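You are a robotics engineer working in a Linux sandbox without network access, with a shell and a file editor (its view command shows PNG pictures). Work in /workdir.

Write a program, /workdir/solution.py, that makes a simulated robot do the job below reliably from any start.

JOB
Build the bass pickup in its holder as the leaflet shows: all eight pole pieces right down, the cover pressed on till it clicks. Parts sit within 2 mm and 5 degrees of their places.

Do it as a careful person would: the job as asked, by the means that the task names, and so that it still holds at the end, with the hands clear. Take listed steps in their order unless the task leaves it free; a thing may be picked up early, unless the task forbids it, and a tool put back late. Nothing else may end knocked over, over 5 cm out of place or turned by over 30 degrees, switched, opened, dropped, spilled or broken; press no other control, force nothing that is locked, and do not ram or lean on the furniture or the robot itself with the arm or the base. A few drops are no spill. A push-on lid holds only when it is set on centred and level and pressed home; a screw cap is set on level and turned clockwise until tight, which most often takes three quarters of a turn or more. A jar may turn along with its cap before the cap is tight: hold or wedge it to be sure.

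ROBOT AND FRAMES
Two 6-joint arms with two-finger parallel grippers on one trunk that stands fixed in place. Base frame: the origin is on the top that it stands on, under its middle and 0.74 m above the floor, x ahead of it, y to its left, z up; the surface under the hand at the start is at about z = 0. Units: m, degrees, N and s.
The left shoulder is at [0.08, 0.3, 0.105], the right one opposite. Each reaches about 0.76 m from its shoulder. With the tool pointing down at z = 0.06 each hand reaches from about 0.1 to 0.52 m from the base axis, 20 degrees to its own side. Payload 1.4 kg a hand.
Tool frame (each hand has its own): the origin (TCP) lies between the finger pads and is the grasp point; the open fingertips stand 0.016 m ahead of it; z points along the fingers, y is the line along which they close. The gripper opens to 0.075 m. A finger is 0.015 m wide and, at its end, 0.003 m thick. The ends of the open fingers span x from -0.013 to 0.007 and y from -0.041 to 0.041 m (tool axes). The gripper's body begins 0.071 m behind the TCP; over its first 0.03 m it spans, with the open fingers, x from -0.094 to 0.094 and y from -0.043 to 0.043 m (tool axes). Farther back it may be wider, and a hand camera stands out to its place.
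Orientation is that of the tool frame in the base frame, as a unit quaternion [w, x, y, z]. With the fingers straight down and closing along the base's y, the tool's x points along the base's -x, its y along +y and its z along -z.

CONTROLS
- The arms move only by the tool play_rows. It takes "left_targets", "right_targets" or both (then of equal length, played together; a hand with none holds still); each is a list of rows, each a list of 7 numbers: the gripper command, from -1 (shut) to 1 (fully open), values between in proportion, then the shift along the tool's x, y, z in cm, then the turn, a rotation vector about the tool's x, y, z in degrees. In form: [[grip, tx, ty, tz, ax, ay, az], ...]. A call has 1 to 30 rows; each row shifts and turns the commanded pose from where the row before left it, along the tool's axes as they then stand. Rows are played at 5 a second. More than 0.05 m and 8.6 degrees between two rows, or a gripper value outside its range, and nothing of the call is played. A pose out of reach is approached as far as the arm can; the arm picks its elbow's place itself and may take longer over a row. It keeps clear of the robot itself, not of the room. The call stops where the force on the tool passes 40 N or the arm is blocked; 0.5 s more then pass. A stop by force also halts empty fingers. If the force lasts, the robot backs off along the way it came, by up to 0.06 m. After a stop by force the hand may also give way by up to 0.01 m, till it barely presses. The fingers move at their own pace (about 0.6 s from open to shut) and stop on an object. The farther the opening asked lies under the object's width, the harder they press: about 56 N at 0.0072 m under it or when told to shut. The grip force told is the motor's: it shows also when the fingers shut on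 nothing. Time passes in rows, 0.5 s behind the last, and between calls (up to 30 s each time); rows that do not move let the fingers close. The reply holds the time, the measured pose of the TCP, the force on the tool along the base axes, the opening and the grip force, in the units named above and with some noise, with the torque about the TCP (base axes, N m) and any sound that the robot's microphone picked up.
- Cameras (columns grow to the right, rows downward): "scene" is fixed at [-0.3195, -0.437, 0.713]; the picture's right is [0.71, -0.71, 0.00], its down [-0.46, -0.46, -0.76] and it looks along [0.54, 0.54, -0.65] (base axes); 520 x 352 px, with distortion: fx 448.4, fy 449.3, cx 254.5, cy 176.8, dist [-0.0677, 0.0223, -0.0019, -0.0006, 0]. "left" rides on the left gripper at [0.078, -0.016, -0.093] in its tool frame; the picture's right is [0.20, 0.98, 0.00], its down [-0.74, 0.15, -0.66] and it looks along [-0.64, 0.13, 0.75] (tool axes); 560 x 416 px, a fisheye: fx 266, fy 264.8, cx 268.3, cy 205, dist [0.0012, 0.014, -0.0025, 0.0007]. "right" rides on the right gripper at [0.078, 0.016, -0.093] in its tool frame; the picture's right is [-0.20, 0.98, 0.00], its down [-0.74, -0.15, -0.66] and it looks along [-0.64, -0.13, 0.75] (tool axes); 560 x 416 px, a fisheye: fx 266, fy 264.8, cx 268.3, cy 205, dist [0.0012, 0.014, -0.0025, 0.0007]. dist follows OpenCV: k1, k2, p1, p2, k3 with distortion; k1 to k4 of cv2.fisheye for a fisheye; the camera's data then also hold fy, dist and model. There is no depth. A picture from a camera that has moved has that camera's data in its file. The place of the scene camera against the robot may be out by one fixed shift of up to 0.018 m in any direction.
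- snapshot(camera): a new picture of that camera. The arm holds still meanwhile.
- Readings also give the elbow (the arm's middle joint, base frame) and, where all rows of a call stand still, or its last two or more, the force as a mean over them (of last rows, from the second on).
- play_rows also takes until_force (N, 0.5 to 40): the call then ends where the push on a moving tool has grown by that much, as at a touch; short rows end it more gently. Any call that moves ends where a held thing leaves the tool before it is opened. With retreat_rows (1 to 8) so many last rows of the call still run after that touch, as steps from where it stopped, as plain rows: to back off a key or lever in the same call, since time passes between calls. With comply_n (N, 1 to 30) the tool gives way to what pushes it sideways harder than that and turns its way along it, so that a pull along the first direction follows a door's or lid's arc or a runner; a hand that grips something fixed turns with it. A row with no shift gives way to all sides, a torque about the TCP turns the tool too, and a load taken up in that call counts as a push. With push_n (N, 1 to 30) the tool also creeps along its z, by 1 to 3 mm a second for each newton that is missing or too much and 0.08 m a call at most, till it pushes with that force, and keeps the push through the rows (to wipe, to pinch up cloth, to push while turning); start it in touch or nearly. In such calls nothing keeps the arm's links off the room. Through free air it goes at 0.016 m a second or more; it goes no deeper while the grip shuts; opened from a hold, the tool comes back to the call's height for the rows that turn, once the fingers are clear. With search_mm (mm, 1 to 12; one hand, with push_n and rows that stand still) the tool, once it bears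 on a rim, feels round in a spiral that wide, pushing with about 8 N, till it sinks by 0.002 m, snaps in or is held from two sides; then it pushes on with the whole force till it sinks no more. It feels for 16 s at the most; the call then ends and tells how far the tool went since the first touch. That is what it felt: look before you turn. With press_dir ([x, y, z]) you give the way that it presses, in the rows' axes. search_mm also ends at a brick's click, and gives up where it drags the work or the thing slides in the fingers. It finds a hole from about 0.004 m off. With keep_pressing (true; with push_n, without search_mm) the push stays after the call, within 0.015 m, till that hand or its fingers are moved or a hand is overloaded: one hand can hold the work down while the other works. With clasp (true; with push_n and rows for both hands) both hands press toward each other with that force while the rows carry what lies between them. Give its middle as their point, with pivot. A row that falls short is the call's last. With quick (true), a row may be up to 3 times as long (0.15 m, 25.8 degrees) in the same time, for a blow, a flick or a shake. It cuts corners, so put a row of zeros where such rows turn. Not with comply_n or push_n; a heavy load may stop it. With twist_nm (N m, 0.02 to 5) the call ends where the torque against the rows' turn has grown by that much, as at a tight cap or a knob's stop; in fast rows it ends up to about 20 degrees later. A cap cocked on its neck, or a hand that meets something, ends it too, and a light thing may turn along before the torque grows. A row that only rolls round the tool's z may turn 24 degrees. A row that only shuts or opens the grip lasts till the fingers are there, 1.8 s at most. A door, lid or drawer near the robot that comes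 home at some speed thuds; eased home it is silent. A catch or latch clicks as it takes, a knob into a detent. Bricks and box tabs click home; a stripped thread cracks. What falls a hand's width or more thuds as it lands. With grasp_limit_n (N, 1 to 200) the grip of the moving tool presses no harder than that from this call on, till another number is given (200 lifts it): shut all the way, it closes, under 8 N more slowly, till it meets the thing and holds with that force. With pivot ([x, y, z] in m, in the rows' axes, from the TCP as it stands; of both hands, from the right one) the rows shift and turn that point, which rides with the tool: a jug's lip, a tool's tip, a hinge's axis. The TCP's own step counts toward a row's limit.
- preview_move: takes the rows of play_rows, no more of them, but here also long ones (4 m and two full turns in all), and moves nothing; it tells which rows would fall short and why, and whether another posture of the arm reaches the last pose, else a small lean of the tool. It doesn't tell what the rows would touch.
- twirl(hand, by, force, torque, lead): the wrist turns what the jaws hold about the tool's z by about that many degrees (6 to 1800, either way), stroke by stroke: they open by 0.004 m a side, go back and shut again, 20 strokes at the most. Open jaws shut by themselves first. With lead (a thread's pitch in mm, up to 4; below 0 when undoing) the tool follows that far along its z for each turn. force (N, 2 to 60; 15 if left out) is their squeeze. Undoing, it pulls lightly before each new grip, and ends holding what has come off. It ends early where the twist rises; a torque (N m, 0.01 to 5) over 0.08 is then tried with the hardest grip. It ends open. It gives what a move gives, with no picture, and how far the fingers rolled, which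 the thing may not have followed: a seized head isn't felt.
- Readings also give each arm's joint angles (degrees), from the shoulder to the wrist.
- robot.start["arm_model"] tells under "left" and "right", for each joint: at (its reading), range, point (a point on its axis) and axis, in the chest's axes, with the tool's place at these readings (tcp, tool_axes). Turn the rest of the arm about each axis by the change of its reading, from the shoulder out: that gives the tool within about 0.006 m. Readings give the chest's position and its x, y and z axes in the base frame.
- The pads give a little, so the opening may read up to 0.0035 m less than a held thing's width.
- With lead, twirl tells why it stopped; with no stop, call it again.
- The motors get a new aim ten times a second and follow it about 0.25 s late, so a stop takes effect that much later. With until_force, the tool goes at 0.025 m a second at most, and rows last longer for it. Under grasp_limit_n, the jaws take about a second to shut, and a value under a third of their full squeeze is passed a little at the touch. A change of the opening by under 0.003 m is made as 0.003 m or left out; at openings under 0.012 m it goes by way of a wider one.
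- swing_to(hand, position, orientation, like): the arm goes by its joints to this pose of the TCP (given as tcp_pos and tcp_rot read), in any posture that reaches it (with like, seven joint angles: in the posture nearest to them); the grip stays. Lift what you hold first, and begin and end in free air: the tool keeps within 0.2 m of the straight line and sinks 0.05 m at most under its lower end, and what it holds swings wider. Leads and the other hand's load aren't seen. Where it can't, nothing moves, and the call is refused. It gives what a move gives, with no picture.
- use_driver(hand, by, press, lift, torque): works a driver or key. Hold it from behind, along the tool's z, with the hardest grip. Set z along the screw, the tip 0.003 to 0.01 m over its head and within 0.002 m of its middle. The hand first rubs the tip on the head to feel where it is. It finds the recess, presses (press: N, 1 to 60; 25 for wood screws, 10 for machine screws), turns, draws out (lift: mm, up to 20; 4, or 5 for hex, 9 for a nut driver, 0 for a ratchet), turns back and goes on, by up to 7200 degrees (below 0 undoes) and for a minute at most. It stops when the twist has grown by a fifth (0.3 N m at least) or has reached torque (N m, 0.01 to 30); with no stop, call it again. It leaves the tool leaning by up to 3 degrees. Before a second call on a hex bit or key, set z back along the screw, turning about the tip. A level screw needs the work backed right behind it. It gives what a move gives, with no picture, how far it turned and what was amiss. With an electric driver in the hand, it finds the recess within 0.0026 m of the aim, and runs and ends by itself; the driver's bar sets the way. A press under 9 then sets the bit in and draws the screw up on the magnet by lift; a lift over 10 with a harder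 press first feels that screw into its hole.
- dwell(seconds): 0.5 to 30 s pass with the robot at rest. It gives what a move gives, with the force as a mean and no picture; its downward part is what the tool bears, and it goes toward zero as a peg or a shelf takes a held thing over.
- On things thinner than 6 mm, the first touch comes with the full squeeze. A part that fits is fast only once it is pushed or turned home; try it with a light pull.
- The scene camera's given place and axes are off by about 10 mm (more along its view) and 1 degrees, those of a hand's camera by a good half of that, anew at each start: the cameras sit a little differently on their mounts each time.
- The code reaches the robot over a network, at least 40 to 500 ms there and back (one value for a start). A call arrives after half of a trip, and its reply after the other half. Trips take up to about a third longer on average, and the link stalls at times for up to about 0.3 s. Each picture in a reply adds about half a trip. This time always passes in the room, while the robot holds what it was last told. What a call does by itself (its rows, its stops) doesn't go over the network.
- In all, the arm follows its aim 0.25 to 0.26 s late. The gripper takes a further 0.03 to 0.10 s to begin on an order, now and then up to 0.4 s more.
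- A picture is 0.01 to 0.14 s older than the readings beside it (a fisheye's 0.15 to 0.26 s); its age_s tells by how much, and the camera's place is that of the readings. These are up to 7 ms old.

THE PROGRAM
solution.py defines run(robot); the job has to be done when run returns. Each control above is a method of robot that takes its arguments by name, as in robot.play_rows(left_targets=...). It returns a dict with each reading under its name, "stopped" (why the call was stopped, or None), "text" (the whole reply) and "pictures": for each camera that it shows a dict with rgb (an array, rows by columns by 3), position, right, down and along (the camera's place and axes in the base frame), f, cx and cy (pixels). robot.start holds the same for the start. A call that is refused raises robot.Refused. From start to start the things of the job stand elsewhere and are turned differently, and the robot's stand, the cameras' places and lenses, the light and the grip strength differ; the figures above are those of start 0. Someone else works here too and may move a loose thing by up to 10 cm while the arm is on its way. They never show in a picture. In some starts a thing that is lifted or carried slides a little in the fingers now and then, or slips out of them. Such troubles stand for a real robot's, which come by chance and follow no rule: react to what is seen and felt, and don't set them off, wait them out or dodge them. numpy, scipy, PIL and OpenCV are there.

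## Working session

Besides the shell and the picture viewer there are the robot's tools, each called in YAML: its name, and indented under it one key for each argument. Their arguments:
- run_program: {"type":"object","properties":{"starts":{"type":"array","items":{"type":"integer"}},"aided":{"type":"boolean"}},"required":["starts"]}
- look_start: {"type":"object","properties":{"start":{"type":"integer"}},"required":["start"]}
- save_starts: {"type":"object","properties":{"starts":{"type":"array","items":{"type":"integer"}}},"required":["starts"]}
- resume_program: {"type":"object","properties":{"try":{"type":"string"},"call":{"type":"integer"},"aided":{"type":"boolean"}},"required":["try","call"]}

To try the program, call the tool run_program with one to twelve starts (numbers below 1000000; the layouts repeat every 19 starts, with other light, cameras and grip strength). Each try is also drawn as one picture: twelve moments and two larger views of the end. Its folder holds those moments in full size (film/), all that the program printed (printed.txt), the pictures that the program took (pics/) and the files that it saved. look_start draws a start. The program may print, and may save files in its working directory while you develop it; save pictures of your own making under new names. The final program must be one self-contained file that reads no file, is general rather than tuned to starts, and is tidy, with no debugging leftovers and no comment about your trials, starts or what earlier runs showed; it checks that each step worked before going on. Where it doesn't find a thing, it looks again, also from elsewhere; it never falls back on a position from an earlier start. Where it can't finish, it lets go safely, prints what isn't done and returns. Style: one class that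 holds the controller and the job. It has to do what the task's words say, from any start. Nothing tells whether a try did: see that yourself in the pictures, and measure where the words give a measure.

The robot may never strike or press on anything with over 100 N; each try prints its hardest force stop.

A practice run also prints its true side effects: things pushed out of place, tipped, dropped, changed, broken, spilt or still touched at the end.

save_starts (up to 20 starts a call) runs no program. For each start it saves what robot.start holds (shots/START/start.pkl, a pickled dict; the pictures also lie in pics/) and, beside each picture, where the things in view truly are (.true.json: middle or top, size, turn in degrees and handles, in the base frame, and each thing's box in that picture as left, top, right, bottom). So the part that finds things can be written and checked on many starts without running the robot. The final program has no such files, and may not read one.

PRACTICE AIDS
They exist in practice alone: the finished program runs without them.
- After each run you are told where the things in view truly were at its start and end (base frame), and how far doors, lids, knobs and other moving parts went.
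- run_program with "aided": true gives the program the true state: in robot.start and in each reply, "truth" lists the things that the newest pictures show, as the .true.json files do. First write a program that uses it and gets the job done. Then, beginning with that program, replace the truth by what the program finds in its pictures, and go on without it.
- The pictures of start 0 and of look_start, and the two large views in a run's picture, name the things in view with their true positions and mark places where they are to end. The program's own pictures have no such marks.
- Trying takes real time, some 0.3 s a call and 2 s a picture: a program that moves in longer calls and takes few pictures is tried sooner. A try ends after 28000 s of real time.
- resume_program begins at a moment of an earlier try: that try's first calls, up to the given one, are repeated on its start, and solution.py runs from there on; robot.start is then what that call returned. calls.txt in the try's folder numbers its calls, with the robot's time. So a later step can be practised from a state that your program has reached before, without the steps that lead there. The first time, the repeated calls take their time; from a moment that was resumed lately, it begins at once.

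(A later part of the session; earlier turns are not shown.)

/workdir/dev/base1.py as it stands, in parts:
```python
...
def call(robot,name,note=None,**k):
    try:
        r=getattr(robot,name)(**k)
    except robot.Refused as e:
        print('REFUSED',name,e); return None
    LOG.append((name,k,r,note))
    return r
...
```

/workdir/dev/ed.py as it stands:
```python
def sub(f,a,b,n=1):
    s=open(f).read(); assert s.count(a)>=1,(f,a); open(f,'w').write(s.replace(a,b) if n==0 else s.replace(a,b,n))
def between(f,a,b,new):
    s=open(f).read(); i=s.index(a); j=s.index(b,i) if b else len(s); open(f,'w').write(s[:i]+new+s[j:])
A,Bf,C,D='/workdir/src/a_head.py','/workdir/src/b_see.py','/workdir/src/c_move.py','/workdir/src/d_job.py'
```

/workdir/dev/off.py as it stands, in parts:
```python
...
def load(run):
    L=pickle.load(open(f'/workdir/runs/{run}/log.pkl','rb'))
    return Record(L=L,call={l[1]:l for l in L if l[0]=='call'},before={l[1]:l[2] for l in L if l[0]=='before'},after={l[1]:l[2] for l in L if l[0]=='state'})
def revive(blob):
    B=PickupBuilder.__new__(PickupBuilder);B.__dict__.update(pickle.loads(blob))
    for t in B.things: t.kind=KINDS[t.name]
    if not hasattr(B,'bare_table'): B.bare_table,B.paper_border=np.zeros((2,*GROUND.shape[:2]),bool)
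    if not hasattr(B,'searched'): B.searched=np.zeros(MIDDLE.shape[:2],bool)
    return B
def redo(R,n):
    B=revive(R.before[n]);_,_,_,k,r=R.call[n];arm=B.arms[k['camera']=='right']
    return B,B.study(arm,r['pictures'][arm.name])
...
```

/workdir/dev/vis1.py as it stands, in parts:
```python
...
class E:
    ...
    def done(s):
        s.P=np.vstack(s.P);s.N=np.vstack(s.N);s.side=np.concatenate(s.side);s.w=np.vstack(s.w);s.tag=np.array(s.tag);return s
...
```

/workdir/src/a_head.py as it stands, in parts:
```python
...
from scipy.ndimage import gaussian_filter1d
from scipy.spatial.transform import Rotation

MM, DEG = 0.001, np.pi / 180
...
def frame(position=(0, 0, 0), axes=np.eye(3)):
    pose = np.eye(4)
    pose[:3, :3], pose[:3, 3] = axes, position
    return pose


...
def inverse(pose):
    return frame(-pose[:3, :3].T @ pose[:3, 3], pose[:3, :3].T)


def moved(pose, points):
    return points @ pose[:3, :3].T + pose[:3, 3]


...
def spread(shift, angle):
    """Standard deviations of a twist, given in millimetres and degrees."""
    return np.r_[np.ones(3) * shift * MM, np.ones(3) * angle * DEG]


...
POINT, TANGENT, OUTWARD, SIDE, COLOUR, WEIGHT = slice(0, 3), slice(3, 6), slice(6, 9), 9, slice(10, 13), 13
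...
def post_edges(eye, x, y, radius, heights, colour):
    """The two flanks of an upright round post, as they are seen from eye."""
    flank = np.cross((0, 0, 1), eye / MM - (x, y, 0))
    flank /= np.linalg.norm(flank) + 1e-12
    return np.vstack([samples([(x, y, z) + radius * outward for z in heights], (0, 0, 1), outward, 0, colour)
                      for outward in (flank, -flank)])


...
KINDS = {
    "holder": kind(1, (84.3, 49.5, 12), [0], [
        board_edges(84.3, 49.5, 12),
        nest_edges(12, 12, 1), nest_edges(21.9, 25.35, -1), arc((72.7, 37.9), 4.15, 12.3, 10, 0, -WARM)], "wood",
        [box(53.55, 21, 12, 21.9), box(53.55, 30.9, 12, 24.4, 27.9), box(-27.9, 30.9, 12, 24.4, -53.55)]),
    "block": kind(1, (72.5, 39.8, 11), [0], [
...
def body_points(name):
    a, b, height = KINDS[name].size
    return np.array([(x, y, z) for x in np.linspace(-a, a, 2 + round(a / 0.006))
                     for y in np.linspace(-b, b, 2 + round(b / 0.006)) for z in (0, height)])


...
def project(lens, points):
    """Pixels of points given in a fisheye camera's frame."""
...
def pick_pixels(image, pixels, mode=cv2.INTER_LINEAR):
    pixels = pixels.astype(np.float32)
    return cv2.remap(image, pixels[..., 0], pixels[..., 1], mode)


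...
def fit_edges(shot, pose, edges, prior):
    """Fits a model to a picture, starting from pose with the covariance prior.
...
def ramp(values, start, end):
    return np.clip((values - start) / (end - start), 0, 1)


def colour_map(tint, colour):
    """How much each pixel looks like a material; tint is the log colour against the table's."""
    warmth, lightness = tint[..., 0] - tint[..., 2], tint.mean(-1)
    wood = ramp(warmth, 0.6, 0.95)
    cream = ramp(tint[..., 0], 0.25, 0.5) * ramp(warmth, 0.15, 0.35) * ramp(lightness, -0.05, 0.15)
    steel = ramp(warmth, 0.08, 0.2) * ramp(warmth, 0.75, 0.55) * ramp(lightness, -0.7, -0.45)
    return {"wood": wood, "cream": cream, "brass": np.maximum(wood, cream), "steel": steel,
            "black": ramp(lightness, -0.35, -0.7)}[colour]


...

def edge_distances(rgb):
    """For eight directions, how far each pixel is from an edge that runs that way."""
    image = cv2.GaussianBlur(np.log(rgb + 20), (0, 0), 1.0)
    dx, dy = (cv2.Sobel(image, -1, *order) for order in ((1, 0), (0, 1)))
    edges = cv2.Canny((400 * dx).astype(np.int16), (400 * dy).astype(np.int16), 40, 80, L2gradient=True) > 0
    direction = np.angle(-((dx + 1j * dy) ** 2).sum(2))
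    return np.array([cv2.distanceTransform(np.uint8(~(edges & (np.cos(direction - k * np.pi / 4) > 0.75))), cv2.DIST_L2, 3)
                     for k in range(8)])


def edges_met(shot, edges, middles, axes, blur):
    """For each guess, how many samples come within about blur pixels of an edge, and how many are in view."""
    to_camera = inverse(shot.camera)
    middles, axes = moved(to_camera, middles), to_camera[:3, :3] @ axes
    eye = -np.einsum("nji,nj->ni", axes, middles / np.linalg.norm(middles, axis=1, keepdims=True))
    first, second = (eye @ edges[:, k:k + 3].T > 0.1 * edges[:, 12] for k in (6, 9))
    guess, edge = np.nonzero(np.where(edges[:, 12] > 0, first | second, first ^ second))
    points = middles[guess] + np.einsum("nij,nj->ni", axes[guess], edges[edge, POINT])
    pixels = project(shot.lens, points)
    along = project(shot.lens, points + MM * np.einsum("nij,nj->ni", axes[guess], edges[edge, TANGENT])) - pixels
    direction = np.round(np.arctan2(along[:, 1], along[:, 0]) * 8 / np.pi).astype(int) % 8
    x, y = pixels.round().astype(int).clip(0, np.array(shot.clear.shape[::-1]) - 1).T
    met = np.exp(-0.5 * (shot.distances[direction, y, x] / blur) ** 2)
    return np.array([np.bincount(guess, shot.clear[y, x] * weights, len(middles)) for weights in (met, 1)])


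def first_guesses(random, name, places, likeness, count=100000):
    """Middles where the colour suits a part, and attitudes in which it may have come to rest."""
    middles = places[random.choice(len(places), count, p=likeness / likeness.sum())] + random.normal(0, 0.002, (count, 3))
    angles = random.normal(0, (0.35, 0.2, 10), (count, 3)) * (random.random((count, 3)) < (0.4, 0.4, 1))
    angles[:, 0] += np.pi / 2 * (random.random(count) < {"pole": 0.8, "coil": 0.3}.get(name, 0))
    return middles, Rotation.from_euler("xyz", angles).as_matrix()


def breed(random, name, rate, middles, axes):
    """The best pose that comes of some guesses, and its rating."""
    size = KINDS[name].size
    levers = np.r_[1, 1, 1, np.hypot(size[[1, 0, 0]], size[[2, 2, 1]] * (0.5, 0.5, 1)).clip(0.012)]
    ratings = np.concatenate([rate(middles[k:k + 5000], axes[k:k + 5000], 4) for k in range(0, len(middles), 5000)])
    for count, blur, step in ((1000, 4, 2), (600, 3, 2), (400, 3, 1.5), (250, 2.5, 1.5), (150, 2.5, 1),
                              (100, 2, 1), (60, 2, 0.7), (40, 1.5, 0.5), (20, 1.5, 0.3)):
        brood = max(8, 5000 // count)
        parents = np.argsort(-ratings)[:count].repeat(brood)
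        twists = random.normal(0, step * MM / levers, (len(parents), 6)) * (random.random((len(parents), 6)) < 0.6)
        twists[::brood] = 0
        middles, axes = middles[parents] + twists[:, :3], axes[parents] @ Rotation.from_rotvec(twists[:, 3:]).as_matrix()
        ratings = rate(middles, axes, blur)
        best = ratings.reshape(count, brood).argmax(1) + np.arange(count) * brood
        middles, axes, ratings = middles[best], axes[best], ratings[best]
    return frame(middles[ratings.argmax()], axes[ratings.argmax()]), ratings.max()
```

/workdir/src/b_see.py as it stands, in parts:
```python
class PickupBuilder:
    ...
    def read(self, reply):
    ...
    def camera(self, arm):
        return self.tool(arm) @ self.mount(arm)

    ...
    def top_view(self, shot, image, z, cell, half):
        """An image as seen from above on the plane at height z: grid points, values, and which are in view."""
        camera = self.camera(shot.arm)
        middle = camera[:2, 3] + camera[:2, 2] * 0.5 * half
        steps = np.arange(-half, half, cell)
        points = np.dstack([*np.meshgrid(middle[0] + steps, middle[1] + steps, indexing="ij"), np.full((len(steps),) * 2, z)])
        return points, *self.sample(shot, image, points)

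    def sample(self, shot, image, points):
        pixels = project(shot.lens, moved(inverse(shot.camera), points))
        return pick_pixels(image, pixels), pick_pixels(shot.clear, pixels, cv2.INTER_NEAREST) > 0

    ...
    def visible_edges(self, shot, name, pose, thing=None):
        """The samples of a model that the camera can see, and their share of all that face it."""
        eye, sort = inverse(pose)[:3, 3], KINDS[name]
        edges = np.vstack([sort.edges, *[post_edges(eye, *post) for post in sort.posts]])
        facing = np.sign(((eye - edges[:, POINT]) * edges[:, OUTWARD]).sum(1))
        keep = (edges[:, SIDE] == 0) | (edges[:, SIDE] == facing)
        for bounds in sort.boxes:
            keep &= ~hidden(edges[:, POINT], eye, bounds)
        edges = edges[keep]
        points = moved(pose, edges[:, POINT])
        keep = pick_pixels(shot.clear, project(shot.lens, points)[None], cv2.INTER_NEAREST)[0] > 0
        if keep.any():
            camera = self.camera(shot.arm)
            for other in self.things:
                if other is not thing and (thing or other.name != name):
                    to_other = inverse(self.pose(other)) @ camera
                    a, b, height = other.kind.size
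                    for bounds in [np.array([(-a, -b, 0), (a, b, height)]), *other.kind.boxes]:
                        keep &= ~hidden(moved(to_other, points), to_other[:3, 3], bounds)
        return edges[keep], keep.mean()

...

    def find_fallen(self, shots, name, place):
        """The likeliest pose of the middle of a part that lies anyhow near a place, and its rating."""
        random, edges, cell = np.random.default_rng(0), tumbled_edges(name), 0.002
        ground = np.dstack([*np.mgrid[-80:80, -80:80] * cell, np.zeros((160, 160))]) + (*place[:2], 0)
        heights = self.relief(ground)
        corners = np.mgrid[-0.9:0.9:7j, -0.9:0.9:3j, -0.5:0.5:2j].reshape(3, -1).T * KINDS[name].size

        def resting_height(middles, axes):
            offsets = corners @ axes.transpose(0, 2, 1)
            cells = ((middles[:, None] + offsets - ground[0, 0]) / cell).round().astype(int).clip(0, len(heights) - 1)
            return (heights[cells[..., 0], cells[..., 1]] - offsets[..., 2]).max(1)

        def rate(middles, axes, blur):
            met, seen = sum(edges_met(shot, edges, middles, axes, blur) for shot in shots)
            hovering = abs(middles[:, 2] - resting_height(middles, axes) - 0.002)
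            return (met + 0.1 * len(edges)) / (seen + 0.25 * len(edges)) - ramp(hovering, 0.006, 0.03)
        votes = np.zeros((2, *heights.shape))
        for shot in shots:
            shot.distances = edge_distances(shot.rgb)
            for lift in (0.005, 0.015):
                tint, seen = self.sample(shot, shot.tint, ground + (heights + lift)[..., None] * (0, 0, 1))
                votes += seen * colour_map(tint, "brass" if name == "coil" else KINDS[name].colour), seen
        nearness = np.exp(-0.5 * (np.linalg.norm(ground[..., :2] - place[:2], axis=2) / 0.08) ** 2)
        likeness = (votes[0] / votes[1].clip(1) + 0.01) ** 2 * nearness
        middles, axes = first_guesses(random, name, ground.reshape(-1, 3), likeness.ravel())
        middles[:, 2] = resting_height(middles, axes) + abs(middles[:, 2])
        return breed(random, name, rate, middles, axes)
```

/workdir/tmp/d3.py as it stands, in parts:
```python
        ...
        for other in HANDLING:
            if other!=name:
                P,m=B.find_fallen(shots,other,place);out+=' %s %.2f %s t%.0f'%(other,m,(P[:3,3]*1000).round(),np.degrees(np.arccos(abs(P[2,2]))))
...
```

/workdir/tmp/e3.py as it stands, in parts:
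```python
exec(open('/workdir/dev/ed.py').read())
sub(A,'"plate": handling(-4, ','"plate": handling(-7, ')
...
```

View /workdir/tmp/a.png

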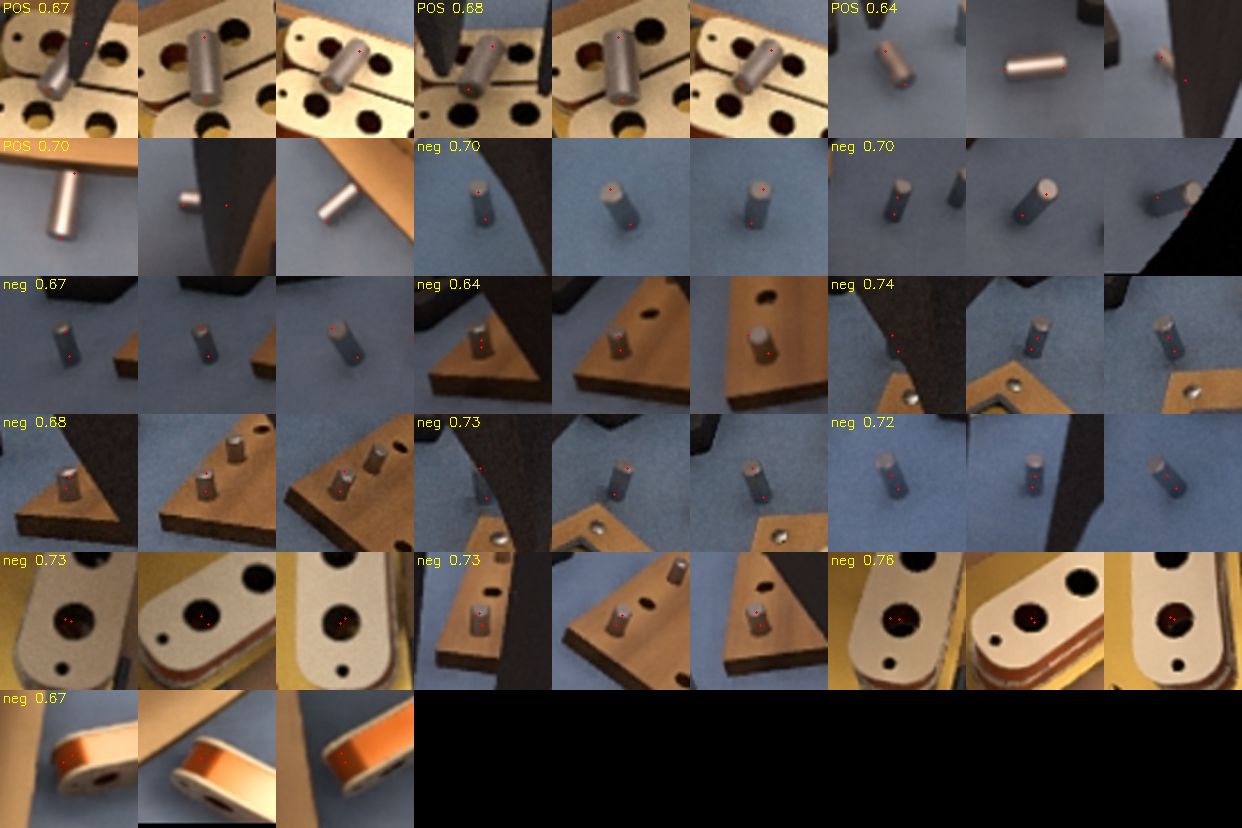

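```bash
cd /workdir && cat > tmp/e.py <<'E'
exec(open('/workdir/dev/ed.py').read())
sub(A,'''def edge_distances(rgb):
    """For eight directions, how far each pixel is from an edge that runs that way."""''','''def edge_distances(rgb, explained):
    """For eight directions, how far each pixel is from an unexplained edge that runs that way."""''')
sub(A,'''40, 80, L2gradient=True) > 0
''','''40, 80, L2gradient=True) > explained
''')
sub(Bf,"edge_distances(shot.rgb)","edge_distances(shot.rgb, self.explained(shot))")
sub(Bf,'''    def find_fallen(self''','''    def explained(self, shot):
        """Mask of the known things' edges, and of the known poles as a whole."""
        mask = np.zeros_like(shot.clear)
        for thing in self.things:
            pose = inverse(shot.camera) @ self.pose(thing)
            if thing.name == "pole":
                pixels = project(shot.lens, moved(pose, body_points("pole")))
                cv2.fillConvexPoly(mask, cv2.convexHull(pixels.round().astype(np.int32)), 255)
            else:
                edges = self.visible_edges(shot, thing.name, pose, thing)[0]
                strokes = edges[:, None, POINT] + edges[:, None, TANGENT] * [[-2 * MM], [2 * MM]]
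                cv2.polylines(mask, project(shot.lens, moved(pose, strokes)).round().astype(np.int32), False, 255)
        return cv2.dilate(mask, np.ones((3, 3), np.uint8))

    def find_fallen(self''')
E
python3 tmp/e.py; sed -i 's/if other!=name:/if other!=name and not (other=="plate" and B.seated("plate")):/' tmp/d3.py
(python3 tmp/d3.py 0 pos > tmp/o0.txt 2>&1 & python3 tmp/d3.py 1 pos > tmp/o1.txt 2>&1; wait); cat tmp/o0.txt tmp/o1.txt | sort -k3,3; (python3 tmp/d3.py 0 neg > tmp/o0.txt 2>&1 & python3 tmp/d3.py 1 neg > tmp/o1.txt 2>&1; wait); cat tmp/o0.txt tmp/o1.txt
```

```text
start11 66 coil 0.82 [-1.2 -1.9 -1.7] tilt 29/33  12s
start13 101 coil 0.72 [-1.3  1.3  1.3] tilt 26/27  11s
start13 128 coil 0.71 [ 0.   0.  -0.3] tilt 4/0  12s
start13 145 coil 0.83 [ 0.4 -0.3 -0.8] tilt 4/0 OTHER 11s
start13 76 coil 0.73 [ 0.1  1.5 -2.6] tilt 25/32  10s
start6 53 coil 0.81 [-0.1  0.3  0.2] tilt 2/0  12s
start6 85 coil 0.71 [ 1.2 -2.9 -5.4] tilt 6/0  9s
start7 121 coil 0.74 [ 0.9 -3.  -4. ] tilt 6/0  11s
start7 87 coil 0.82 [ 0.3 -1.3 -1.2] tilt 6/0  11s
start8 112 coil 0.78 [ 0.2 -0.3 -1. ] tilt 4/7  11s
start8 85 coil 0.77 [-0.8 -0.1  0.3] tilt 89/90  11s
start9 58 coil 0.80 [-0.4  0.5 -0.3] tilt 6/0  6s
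start9 75 coil 0.71 [ 1.2 -1.  -3.3] tilt 10/0  11s
start0 33 plate 0.82 [-1.  -0.4 -3. ] tilt 1/0  14s
start2 33 plate 0.77 [-0.9  0.9 -3.4] tilt 1/3  13s
start1 110 pole 0.58 [-1.7  0.8  0. ] tilt 83/90 OTHER 7s
start1 126 pole 0.65 [-1.5  1.1 -1.5] tilt 85/90  6s
start1 143 pole 0.62 [-0.8  1.2 -2.1] tilt 89/90 OTHER 8s
start1 163 pole 0.66 [-0.5 -0.1 -1.5] tilt 78/90 OTHER 7s
start1 195 pole 0.66 [-0.5  0.4 -1.7] tilt 90/90 OTHER 7s
start1 210 pole 0.68 [ 0.7 -0.8 -0.4] tilt 77/90 OTHER 8s
start1 94 pole 0.55 [-32.1 -59.8 -14.3] tilt 67/90  8s
start0 33  coil 0.67 [416. 141.  10.] t52 pole 0.61 [239.  38.  29.] t63 cover 0.55 [403.  71.  33.] t51
start11 66  pole 0.55 [210. 100.  10.] t19 cover 0.44 [301. 180.  38.] t12
start11 188  pole 0.59 [167. 101.  11.] t17 cover 0.50 [ 8. 37. 41.] t35
start13 128  pole 0.59 [317. 187.  26.] t86 cover 0.53 [297.  30.  31.] t1
start6 70  pole 0.67 [299.  54.  37.] t19 cover 0.47 [307.  31.  36.] t9
start7 103  pole 0.64 [525. 191.  13.] t44 cover 0.55 [523. 108.  14.] t6
start8 112  pole 0.69 [251.  64.  11.] t21 cover 0.49 [371. 225.  37.] t31
start10 64  pole 0.57 [462.  41.  15.] t38 cover 0.63 [447. -17.  34.] t39
start11 118  pole 0.56 [191.  69.  12.] t20 cover 0.47 [194. 112.  12.] t16
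start13 76  pole 0.59 [342. 167.  21.] t62 cover 0.50 [328. 184.  37.] t12
start2 33  coil 0.60 [471.  80.  11.] t36 pole 0.57 [294. -20.  27.] t88 cover 0.54 [471.  55.  40.] t39
start7 64  pole 0.53 [ 266. -104.   10.] t49 cover 0.48 [46. 34. 45.] t41
start8 70  pole 0.57 [374. 278.  22.] t84 cover 0.43 [287.  86.  44.] t33
start9 75  pole 0.69 [300.  50.  43.] t24 cover 0.56 [310.  30.  41.] t12
```

```bash
cd /workdir && cat > tmp/e.py <<'E'
exec(open('/workdir/dev/ed.py').read())
between(A,'''def breed(random''','''    size = KINDS[name].size
    levers''','''def breed(random, name, rate, middles, axes):
    """Yields the best poses that come of some guesses, with their ratings."""
''')
between(A,'''    for count, blur, step in ((1000''','''        brood = ''','''    for count, blur, step in ((1000, 4, 2), (600, 3, 2), (400, 3, 1.5), (250, 2.5, 1.5), (150, 2.5, 1),
                              (100, 2, 1), (60, 2, 0.7), (40, 1.5, 0.5), (20, 1.5, 0.3)):
''')
sub(A,'''        parents = np.argsort(-ratings)[:count].repeat(brood)
''','''        parents = fittest(middles, ratings, count).repeat(brood)
''')
sub(A,'''    return frame(middles[ratings.argmax()], axes[ratings.argmax()]), ratings.max()
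''','''    for k in np.argsort(-ratings):
        yield frame(middles[k], axes[k]), ratings[k]
''')
sub(A,'''def breed(random''','''def fittest(middles, ratings, count):
    """The best guesses, but not too many from one place."""
    order = np.argsort(-ratings)[:3 * count]
    rivals = np.tril(cdist(middles[order], middles[order]) < 0.012).sum(1)
    return order[np.argsort(rivals > count / 8, kind="stable")[:count]]


def breed(random''')
sub(A,"from scipy.spatial.transform import Rotation","from scipy.spatial.distance import cdist\nfrom scipy.spatial.transform import Rotation")
sub(Bf,'''        edges = np.vstack([sort.edges, *[post_edges(eye, *post) for post in sort.posts]])
''','''        edges = np.vstack([sort.edges, *[post_edges(eye, *post) for post in sort.posts]])
        if eye[2] < sort.size[2] / 2:      # a fallen part is seen from its foot
            edges[:, 2] = sort.size[2] - edges[:, 2]
''')
sub(Bf,'''            camera = self.camera(shot.arm)
            for other in self.things:''','''            for other in self.things:''')
sub(Bf,"to_other = inverse(self.pose(other)) @ camera","to_other = inverse(self.pose(other)) @ shot.camera")
E
python3 tmp/e.py; cat > tmp/d5.py <<'E'
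exec(open('/workdir/dev/off.py').read())
drops=pickle.load(open('tmp/drops028.pkl','rb'));cache={};part=int(sys.argv[1]);mode=sys.argv[2]
if mode=='pos': drops=[d for d in drops if d[3] and not (d[1]=='coil' and d[3]['centre'][2]<0.008) and not (d[1]=='pole' and d[3]['tilt']<5)]
else: drops=[(d[0],'pole',d[2],None) for d in drops if d[1]=='coil' and d[3] and d[3]['centre'][2]<0.008]
def second(B,shots,name,P):
    num=den=0;steel=[];ps=[]
    for s in shots:
        pose=inverse(s.camera)@P@frame((0,0,-KINDS[name].size[2]/2))
        for scale in (1,0.5):
            e,share=B.visible_edges(s,name,pose)
            if share<0.3: break
            f=fit_edges(s,pose,e,np.diag(spread(1.5,(5,5,0.1 if name=='pole' else 3))*scale)**2);pose=f.pose
        else:
            num+=f.match*share;den+=share;ps.append('%.2f'%f.match)
            if name=='pole':
                px=project(s.lens,moved(pose,np.mgrid[-3:3:3j,-3:3:3j,3:18:5j].reshape(3,-1).T*MM))[None];t=pick_pixels(s.tint,px);steel.append((colour_map(t,'steel')*(1-colour_map(t,'cream'))).mean())
    return num/max(den,1e-3),den,np.mean(steel) if steel else 0
for run,name,ns,u in drops[part::2]:
    R=cache.get(run) or load(run);cache={run:R};shots=[]
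    for n in ns:
        B,s=redo(R,n);shots.append(s)
    place=revive(R.before[ns[0]]).last_place;done=[];out=''
    al=[v for r in R.call.values() if r[1] in ns for v in r[4]['truth'] if name[-4:] in v['name'] and 'block' not in v['name'] and 'rest' not in v['name']]
    for P,m in B.find_fallen(shots,name,place):
        if any(np.linalg.norm(P[:3,3]-q)<0.008 for q in done): continue
        done.append(P[:3,3]);v=min(al,key=lambda v:np.linalg.norm(P[:3,3]-v['centre']));ok=np.linalg.norm(P[:3,3]-v['centre'])<0.006
        out+=' %s%.0f/%.0f/%.1f/%.0f'%(('*',100*m,*np.multiply(second(B,shots,name,P),(100,1,100))) if ok else ('',100*m,*np.multiply(second(B,shots,name,P),(100,1,100))))
        if len(done)>(5 if name=='pole' else 2): break
    print(run[4:],ns[0],name,out,flush=True)
E
(python3 tmp/d5.py 0 pos > tmp/o0.txt 2>&1 & python3 tmp/d5.py 1 pos > tmp/o1.txt 2>&1; wait); cat tmp/o0.txt tmp/o1.txt | sort -k3,3; (python3 tmp/d5.py 0 neg > tmp/o0.txt 2>&1 & python3 tmp/d5.py 1 neg > tmp/o1.txt 2>&1; wait); cat tmp/o0.txt tmp/o1.txt
```

```text
start11 66 coil  *82/100/2.7/0 60/66/2.5/0 56/64/2.9/0
start13 101 coil  *72/84/3.0/0 55/60/2.9/0 53/60/3.0/0
start13 128 coil  *70/100/3.0/0 55/13/1.4/0 54/42/3.0/0
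start13 145 coil  *83/100/3.0/0 *76/100/3.0/0 61/63/3.0/0
start13 76 coil  *72/97/3.0/0 56/57/2.9/0 56/51/2.8/0
start6 53 coil  *81/96/2.9/0 58/35/2.7/0 57/25/2.6/0
start6 85 coil  *73/99/2.9/0 51/27/2.9/0 51/23/2.9/0
start7 121 coil  *73/97/2.9/0 60/44/2.6/0 59/56/2.4/0
start7 87 coil  *81/97/2.9/0 59/25/1.0/0 58/63/2.8/0
start8 112 coil  *78/99/2.6/0 *77/58/2.3/0 65/49/2.7/0
start8 85 coil  *77/54/2.4/0 65/55/2.5/0 65/48/2.7/0
start9 58 coil  *81/98/3.0/0 59/64/2.9/0 58/25/2.6/0
start9 75 coil  *70/96/2.9/0 60/22/2.7/0 57/38/2.4/0
start0 33 plate  *82/97/2.4/0 73/36/2.4/0 66/48/2.7/0
start2 33 plate  *76/98/2.9/0 53/40/2.4/0 53/52/2.8/0
start1 110 pole  61/42/1.0/12 61/55/1.0/0 *58/83/3.0/85 57/66/2.0/50 57/66/1.0/0 55/20/1.0/27
start1 126 pole  *65/63/2.0/65
start1 143 pole  *62/74/2.0/66 59/63/2.5/0 57/70/2.5/0 56/78/1.0/12 54/47/1.4/2 52/65/1.0/8
start1 163 pole  66/73/1.9/0 *66/85/2.0/43 65/77/1.9/39 *64/82/2.0/66 60/65/1.9/0 59/81/1.9/0
start1 195 pole  *66/74/2.0/50 *63/82/2.0/69 60/52/2.0/40 56/62/2.8/0 55/58/2.5/0 54/67/1.0/8
start1 210 pole  *68/72/2.0/47 *63/80/2.0/68 58/74/2.5/1 58/53/2.0/43 53/61/1.7/10 *53/53/2.9/48
start1 94 pole  58/55/2.0/0 56/66/1.8/2 55/63/2.0/0 54/79/2.0/0 54/71/0.9/0 54/70/2.0/0
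start10 64 pole  57/71/3.0/9 56/76/3.0/16 55/61/0.8/6 55/61/3.0/13 55/78/1.2/1 54/0/0.0/0
start11 92 pole  58/57/3.0/10 57/65/3.0/7 57/66/1.6/6 57/64/1.4/1 55/54/3.0/11 54/0/0.0/0
start11 146 pole  58/84/1.0/4 56/58/2.6/5 53/0/0.0/0 51/52/3.0/1 51/56/3.0/6 51/56/3.0/3
start6 70 pole  70/96/2.9/0 64/88/2.7/2 61/76/3.0/7 58/55/2.7/12 56/52/2.9/2 53/46/3.0/2
start7 103 pole  67/82/2.0/30 62/79/3.0/44 61/64/3.0/22 60/73/2.0/30 59/72/2.0/25 59/68/2.0/2
start11 51 pole  59/52/1.0/0 57/75/1.0/5 56/58/1.0/0 55/74/1.0/0 53/73/1.0/0 52/31/1.0/14
start11 118 pole  55/74/0.5/12 55/57/3.0/11 55/56/3.0/5 54/59/3.0/8 52/57/3.0/3 51/56/3.0/19
start13 49 pole  58/37/1.0/0 56/65/1.0/2 55/64/1.0/0 53/52/2.6/0 52/59/2.0/19 51/54/2.0/2
start7 64 pole  53/79/0.3/0 50/0/0.0/0 48/58/2.7/0 46/0/0.0/0 46/66/0.5/22 44/0/0.0/0
start8 70 pole  57/51/2.0/0 53/59/2.5/0 48/54/2.0/12 44/40/2.0/0 44/45/1.9/4 43/61/1.9/6
```

```bash
cd /workdir && cat > tmp/e.py <<'E'
exec(open('/workdir/dev/ed.py').read())
sub(A,"ramp(lightness, -0.7, -0.45)\n","ramp(lightness, -0.7, -0.45) * (1 - cream)\n")
between(A,"def edges_met(","def first_guesses",'''def tally_guesses(shot, edges, inside, middles, axes, blur):
    """For each guess: edge samples within about blur pixels of an edge, of so many in view; likewise inner points of its colour."""
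    def places(points):
        pixels = project(shot.lens, points)
        return pixels, *pixels.round().astype(int).clip(0, np.array(shot.clear.shape[::-1]) - 1).T
    to_camera = inverse(shot.camera)
    middles, axes = moved(to_camera, middles), to_camera[:3, :3] @ axes
    eye = -np.einsum("nji,nj->ni", axes, middles / np.linalg.norm(middles, axis=1, keepdims=True))
    first, second = (eye @ edges[:, k:k + 3].T > 0.1 * edges[:, 12] for k in (6, 9))
    guess, edge = np.nonzero(np.where(edges[:, 12] > 0, first | second, first ^ second))
    points = middles[guess] + np.einsum("nij,nj->ni", axes[guess], edges[edge, POINT])
    pixels, x, y = places(points)
    along = project(shot.lens, points + MM * np.einsum("nij,nj->ni", axes[guess], edges[edge, TANGENT])) - pixels
    direction = np.round(np.arctan2(along[:, 1], along[:, 0]) * 8 / np.pi).astype(int) % 8
    met = np.exp(-0.5 * (shot.distances[direction, y, x] / blur) ** 2)
    tally = [np.bincount(guess, shot.clear[y, x] * weights, len(middles)) for weights in (met, 1)]
    _, x, y = places(middles[:, None] + inside @ axes.transpose(0, 2, 1))
    return np.array(tally + [(shot.clear[y, x] * weights).sum(0) for weights in (shot.likeness[y, x], 1)])


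''')
between(Bf,'''        def rate(middles, axes, blur):''','''        nearness = ''','''        def rate(middles, axes, blur):
            met, seen, alike, inner = sum(tally_guesses(shot, edges, 0.6 * corners[::3], middles, axes, blur) for shot in shots)
            hovering = abs(middles[:, 2] - resting_height(middles, axes) - 0.002)
            return ((met + 0.1 * len(edges)) / (seen + 0.25 * len(edges))
                    - 0.25 * ramp(alike / (inner + 1), 0.5, 0) - ramp(hovering, 0.006, 0.03))
        votes = np.zeros((2, *heights.shape))
        for shot in shots:
            shot.distances = edge_distances(shot.rgb, self.explained(shot))
            shot.likeness = colour_map(shot.tint, "brass" if name == "coil" else KINDS[name].colour)
            for lift in (0.005, 0.015):
                likeness, seen = self.sample(shot, shot.likeness, ground + (heights + lift)[..., None] * (0, 0, 1))
                votes += seen * likeness, seen
''')
E
python3 tmp/e.py; sed -i 's/if len(done)>(5 if name==.pole. else 2): break/if len(done)>2: break/' tmp/d5.py
(python3 tmp/d5.py 0 pos > tmp/o0.txt 2>&1 & python3 tmp/d5.py 1 pos > tmp/o1.txt 2>&1; wait); cat tmp/o0.txt tmp/o1.txt | sort -k3,3; (python3 tmp/d5.py 0 neg > tmp/o0.txt 2>&1 & python3 tmp/d5.py 1 neg > tmp/o1.txt 2>&1; wait); cat tmp/o0.txt tmp/o1.txt
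```

```text
start11 66 coil  *81/100/2.7/0 60/67/2.5/0 56/63/2.9/0
start13 101 coil  *70/85/3.0/0 58/60/2.9/0 54/57/3.0/0
start13 128 coil  *71/100/3.0/0 54/23/2.8/0 52/38/3.0/0
start13 145 coil  *83/100/3.0/0 *80/100/3.0/0 60/64/3.0/0
start13 76 coil  *73/98/3.0/0 56/66/3.0/0 55/54/2.7/0
start6 53 coil  *81/96/2.9/0 59/35/2.6/0 57/59/3.0/0
start6 85 coil  *71/99/2.9/0 51/62/3.0/0 51/25/2.9/0
start7 121 coil  *74/97/2.9/0 58/40/2.6/0 58/40/2.9/0
start7 87 coil  *82/97/2.9/0 59/89/2.9/0 58/46/2.7/0
start8 112 coil  *78/99/2.6/0 *77/56/2.4/0 63/54/2.5/0
start8 85 coil  *77/54/2.4/0 65/49/2.7/0 58/26/0.7/0
start9 58 coil  *80/98/3.0/0 60/64/2.9/0 57/23/2.3/0
start9 75 coil  *70/96/2.9/0 57/23/2.8/0 56/23/2.7/0
start0 33 plate  *82/97/2.4/0 74/12/2.3/0 62/26/2.4/0
start2 33 plate  *77/98/2.9/0 59/50/2.4/0 54/40/2.4/0
start1 110 pole  *58/83/3.0/82 57/62/2.0/50 54/62/1.0/0
start1 126 pole  *65/66/2.0/61
start1 143 pole  *62/75/2.0/57 *46/76/2.7/53 44/64/1.8/11
start1 163 pole  *66/77/1.9/38 *64/82/2.0/57 *51/70/2.8/56
start1 195 pole  *66/79/2.0/43 *62/81/2.0/60 *47/63/2.5/55
start1 210 pole  *67/68/1.9/43 *62/80/2.0/59 *52/57/2.8/35
start1 94 pole  *55/79/2.5/69 49/64/2.5/25 42/61/2.6/13
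start10 64 pole  53/62/1.2/75 52/0/0.0/0 52/71/3.0/24
start11 92 pole  50/49/3.0/27 46/65/3.0/14 45/43/1.9/3
start11 146 pole  50/73/0.4/10 48/67/0.4/16 44/57/2.6/14
start6 70 pole  46/51/3.0/13 44/59/1.6/17 39/40/3.0/5
start7 103 pole  64/81/2.0/24 63/80/2.0/23 62/73/2.0/23
start11 51 pole  44/37/1.0/10 39/64/1.0/12 38/58/2.7/17
start11 118 pole  47/54/3.0/17 46/48/3.0/42 44/58/3.0/7
start13 49 pole  45/34/1.0/26 41/71/1.8/5 41/57/1.0/0
start7 64 pole  37/0/0.0/0 37/41/3.0/91 36/0/0.0/0
start8 70 pole  37/49/2.3/28 36/35/2.2/17 35/30/1.0/13
```

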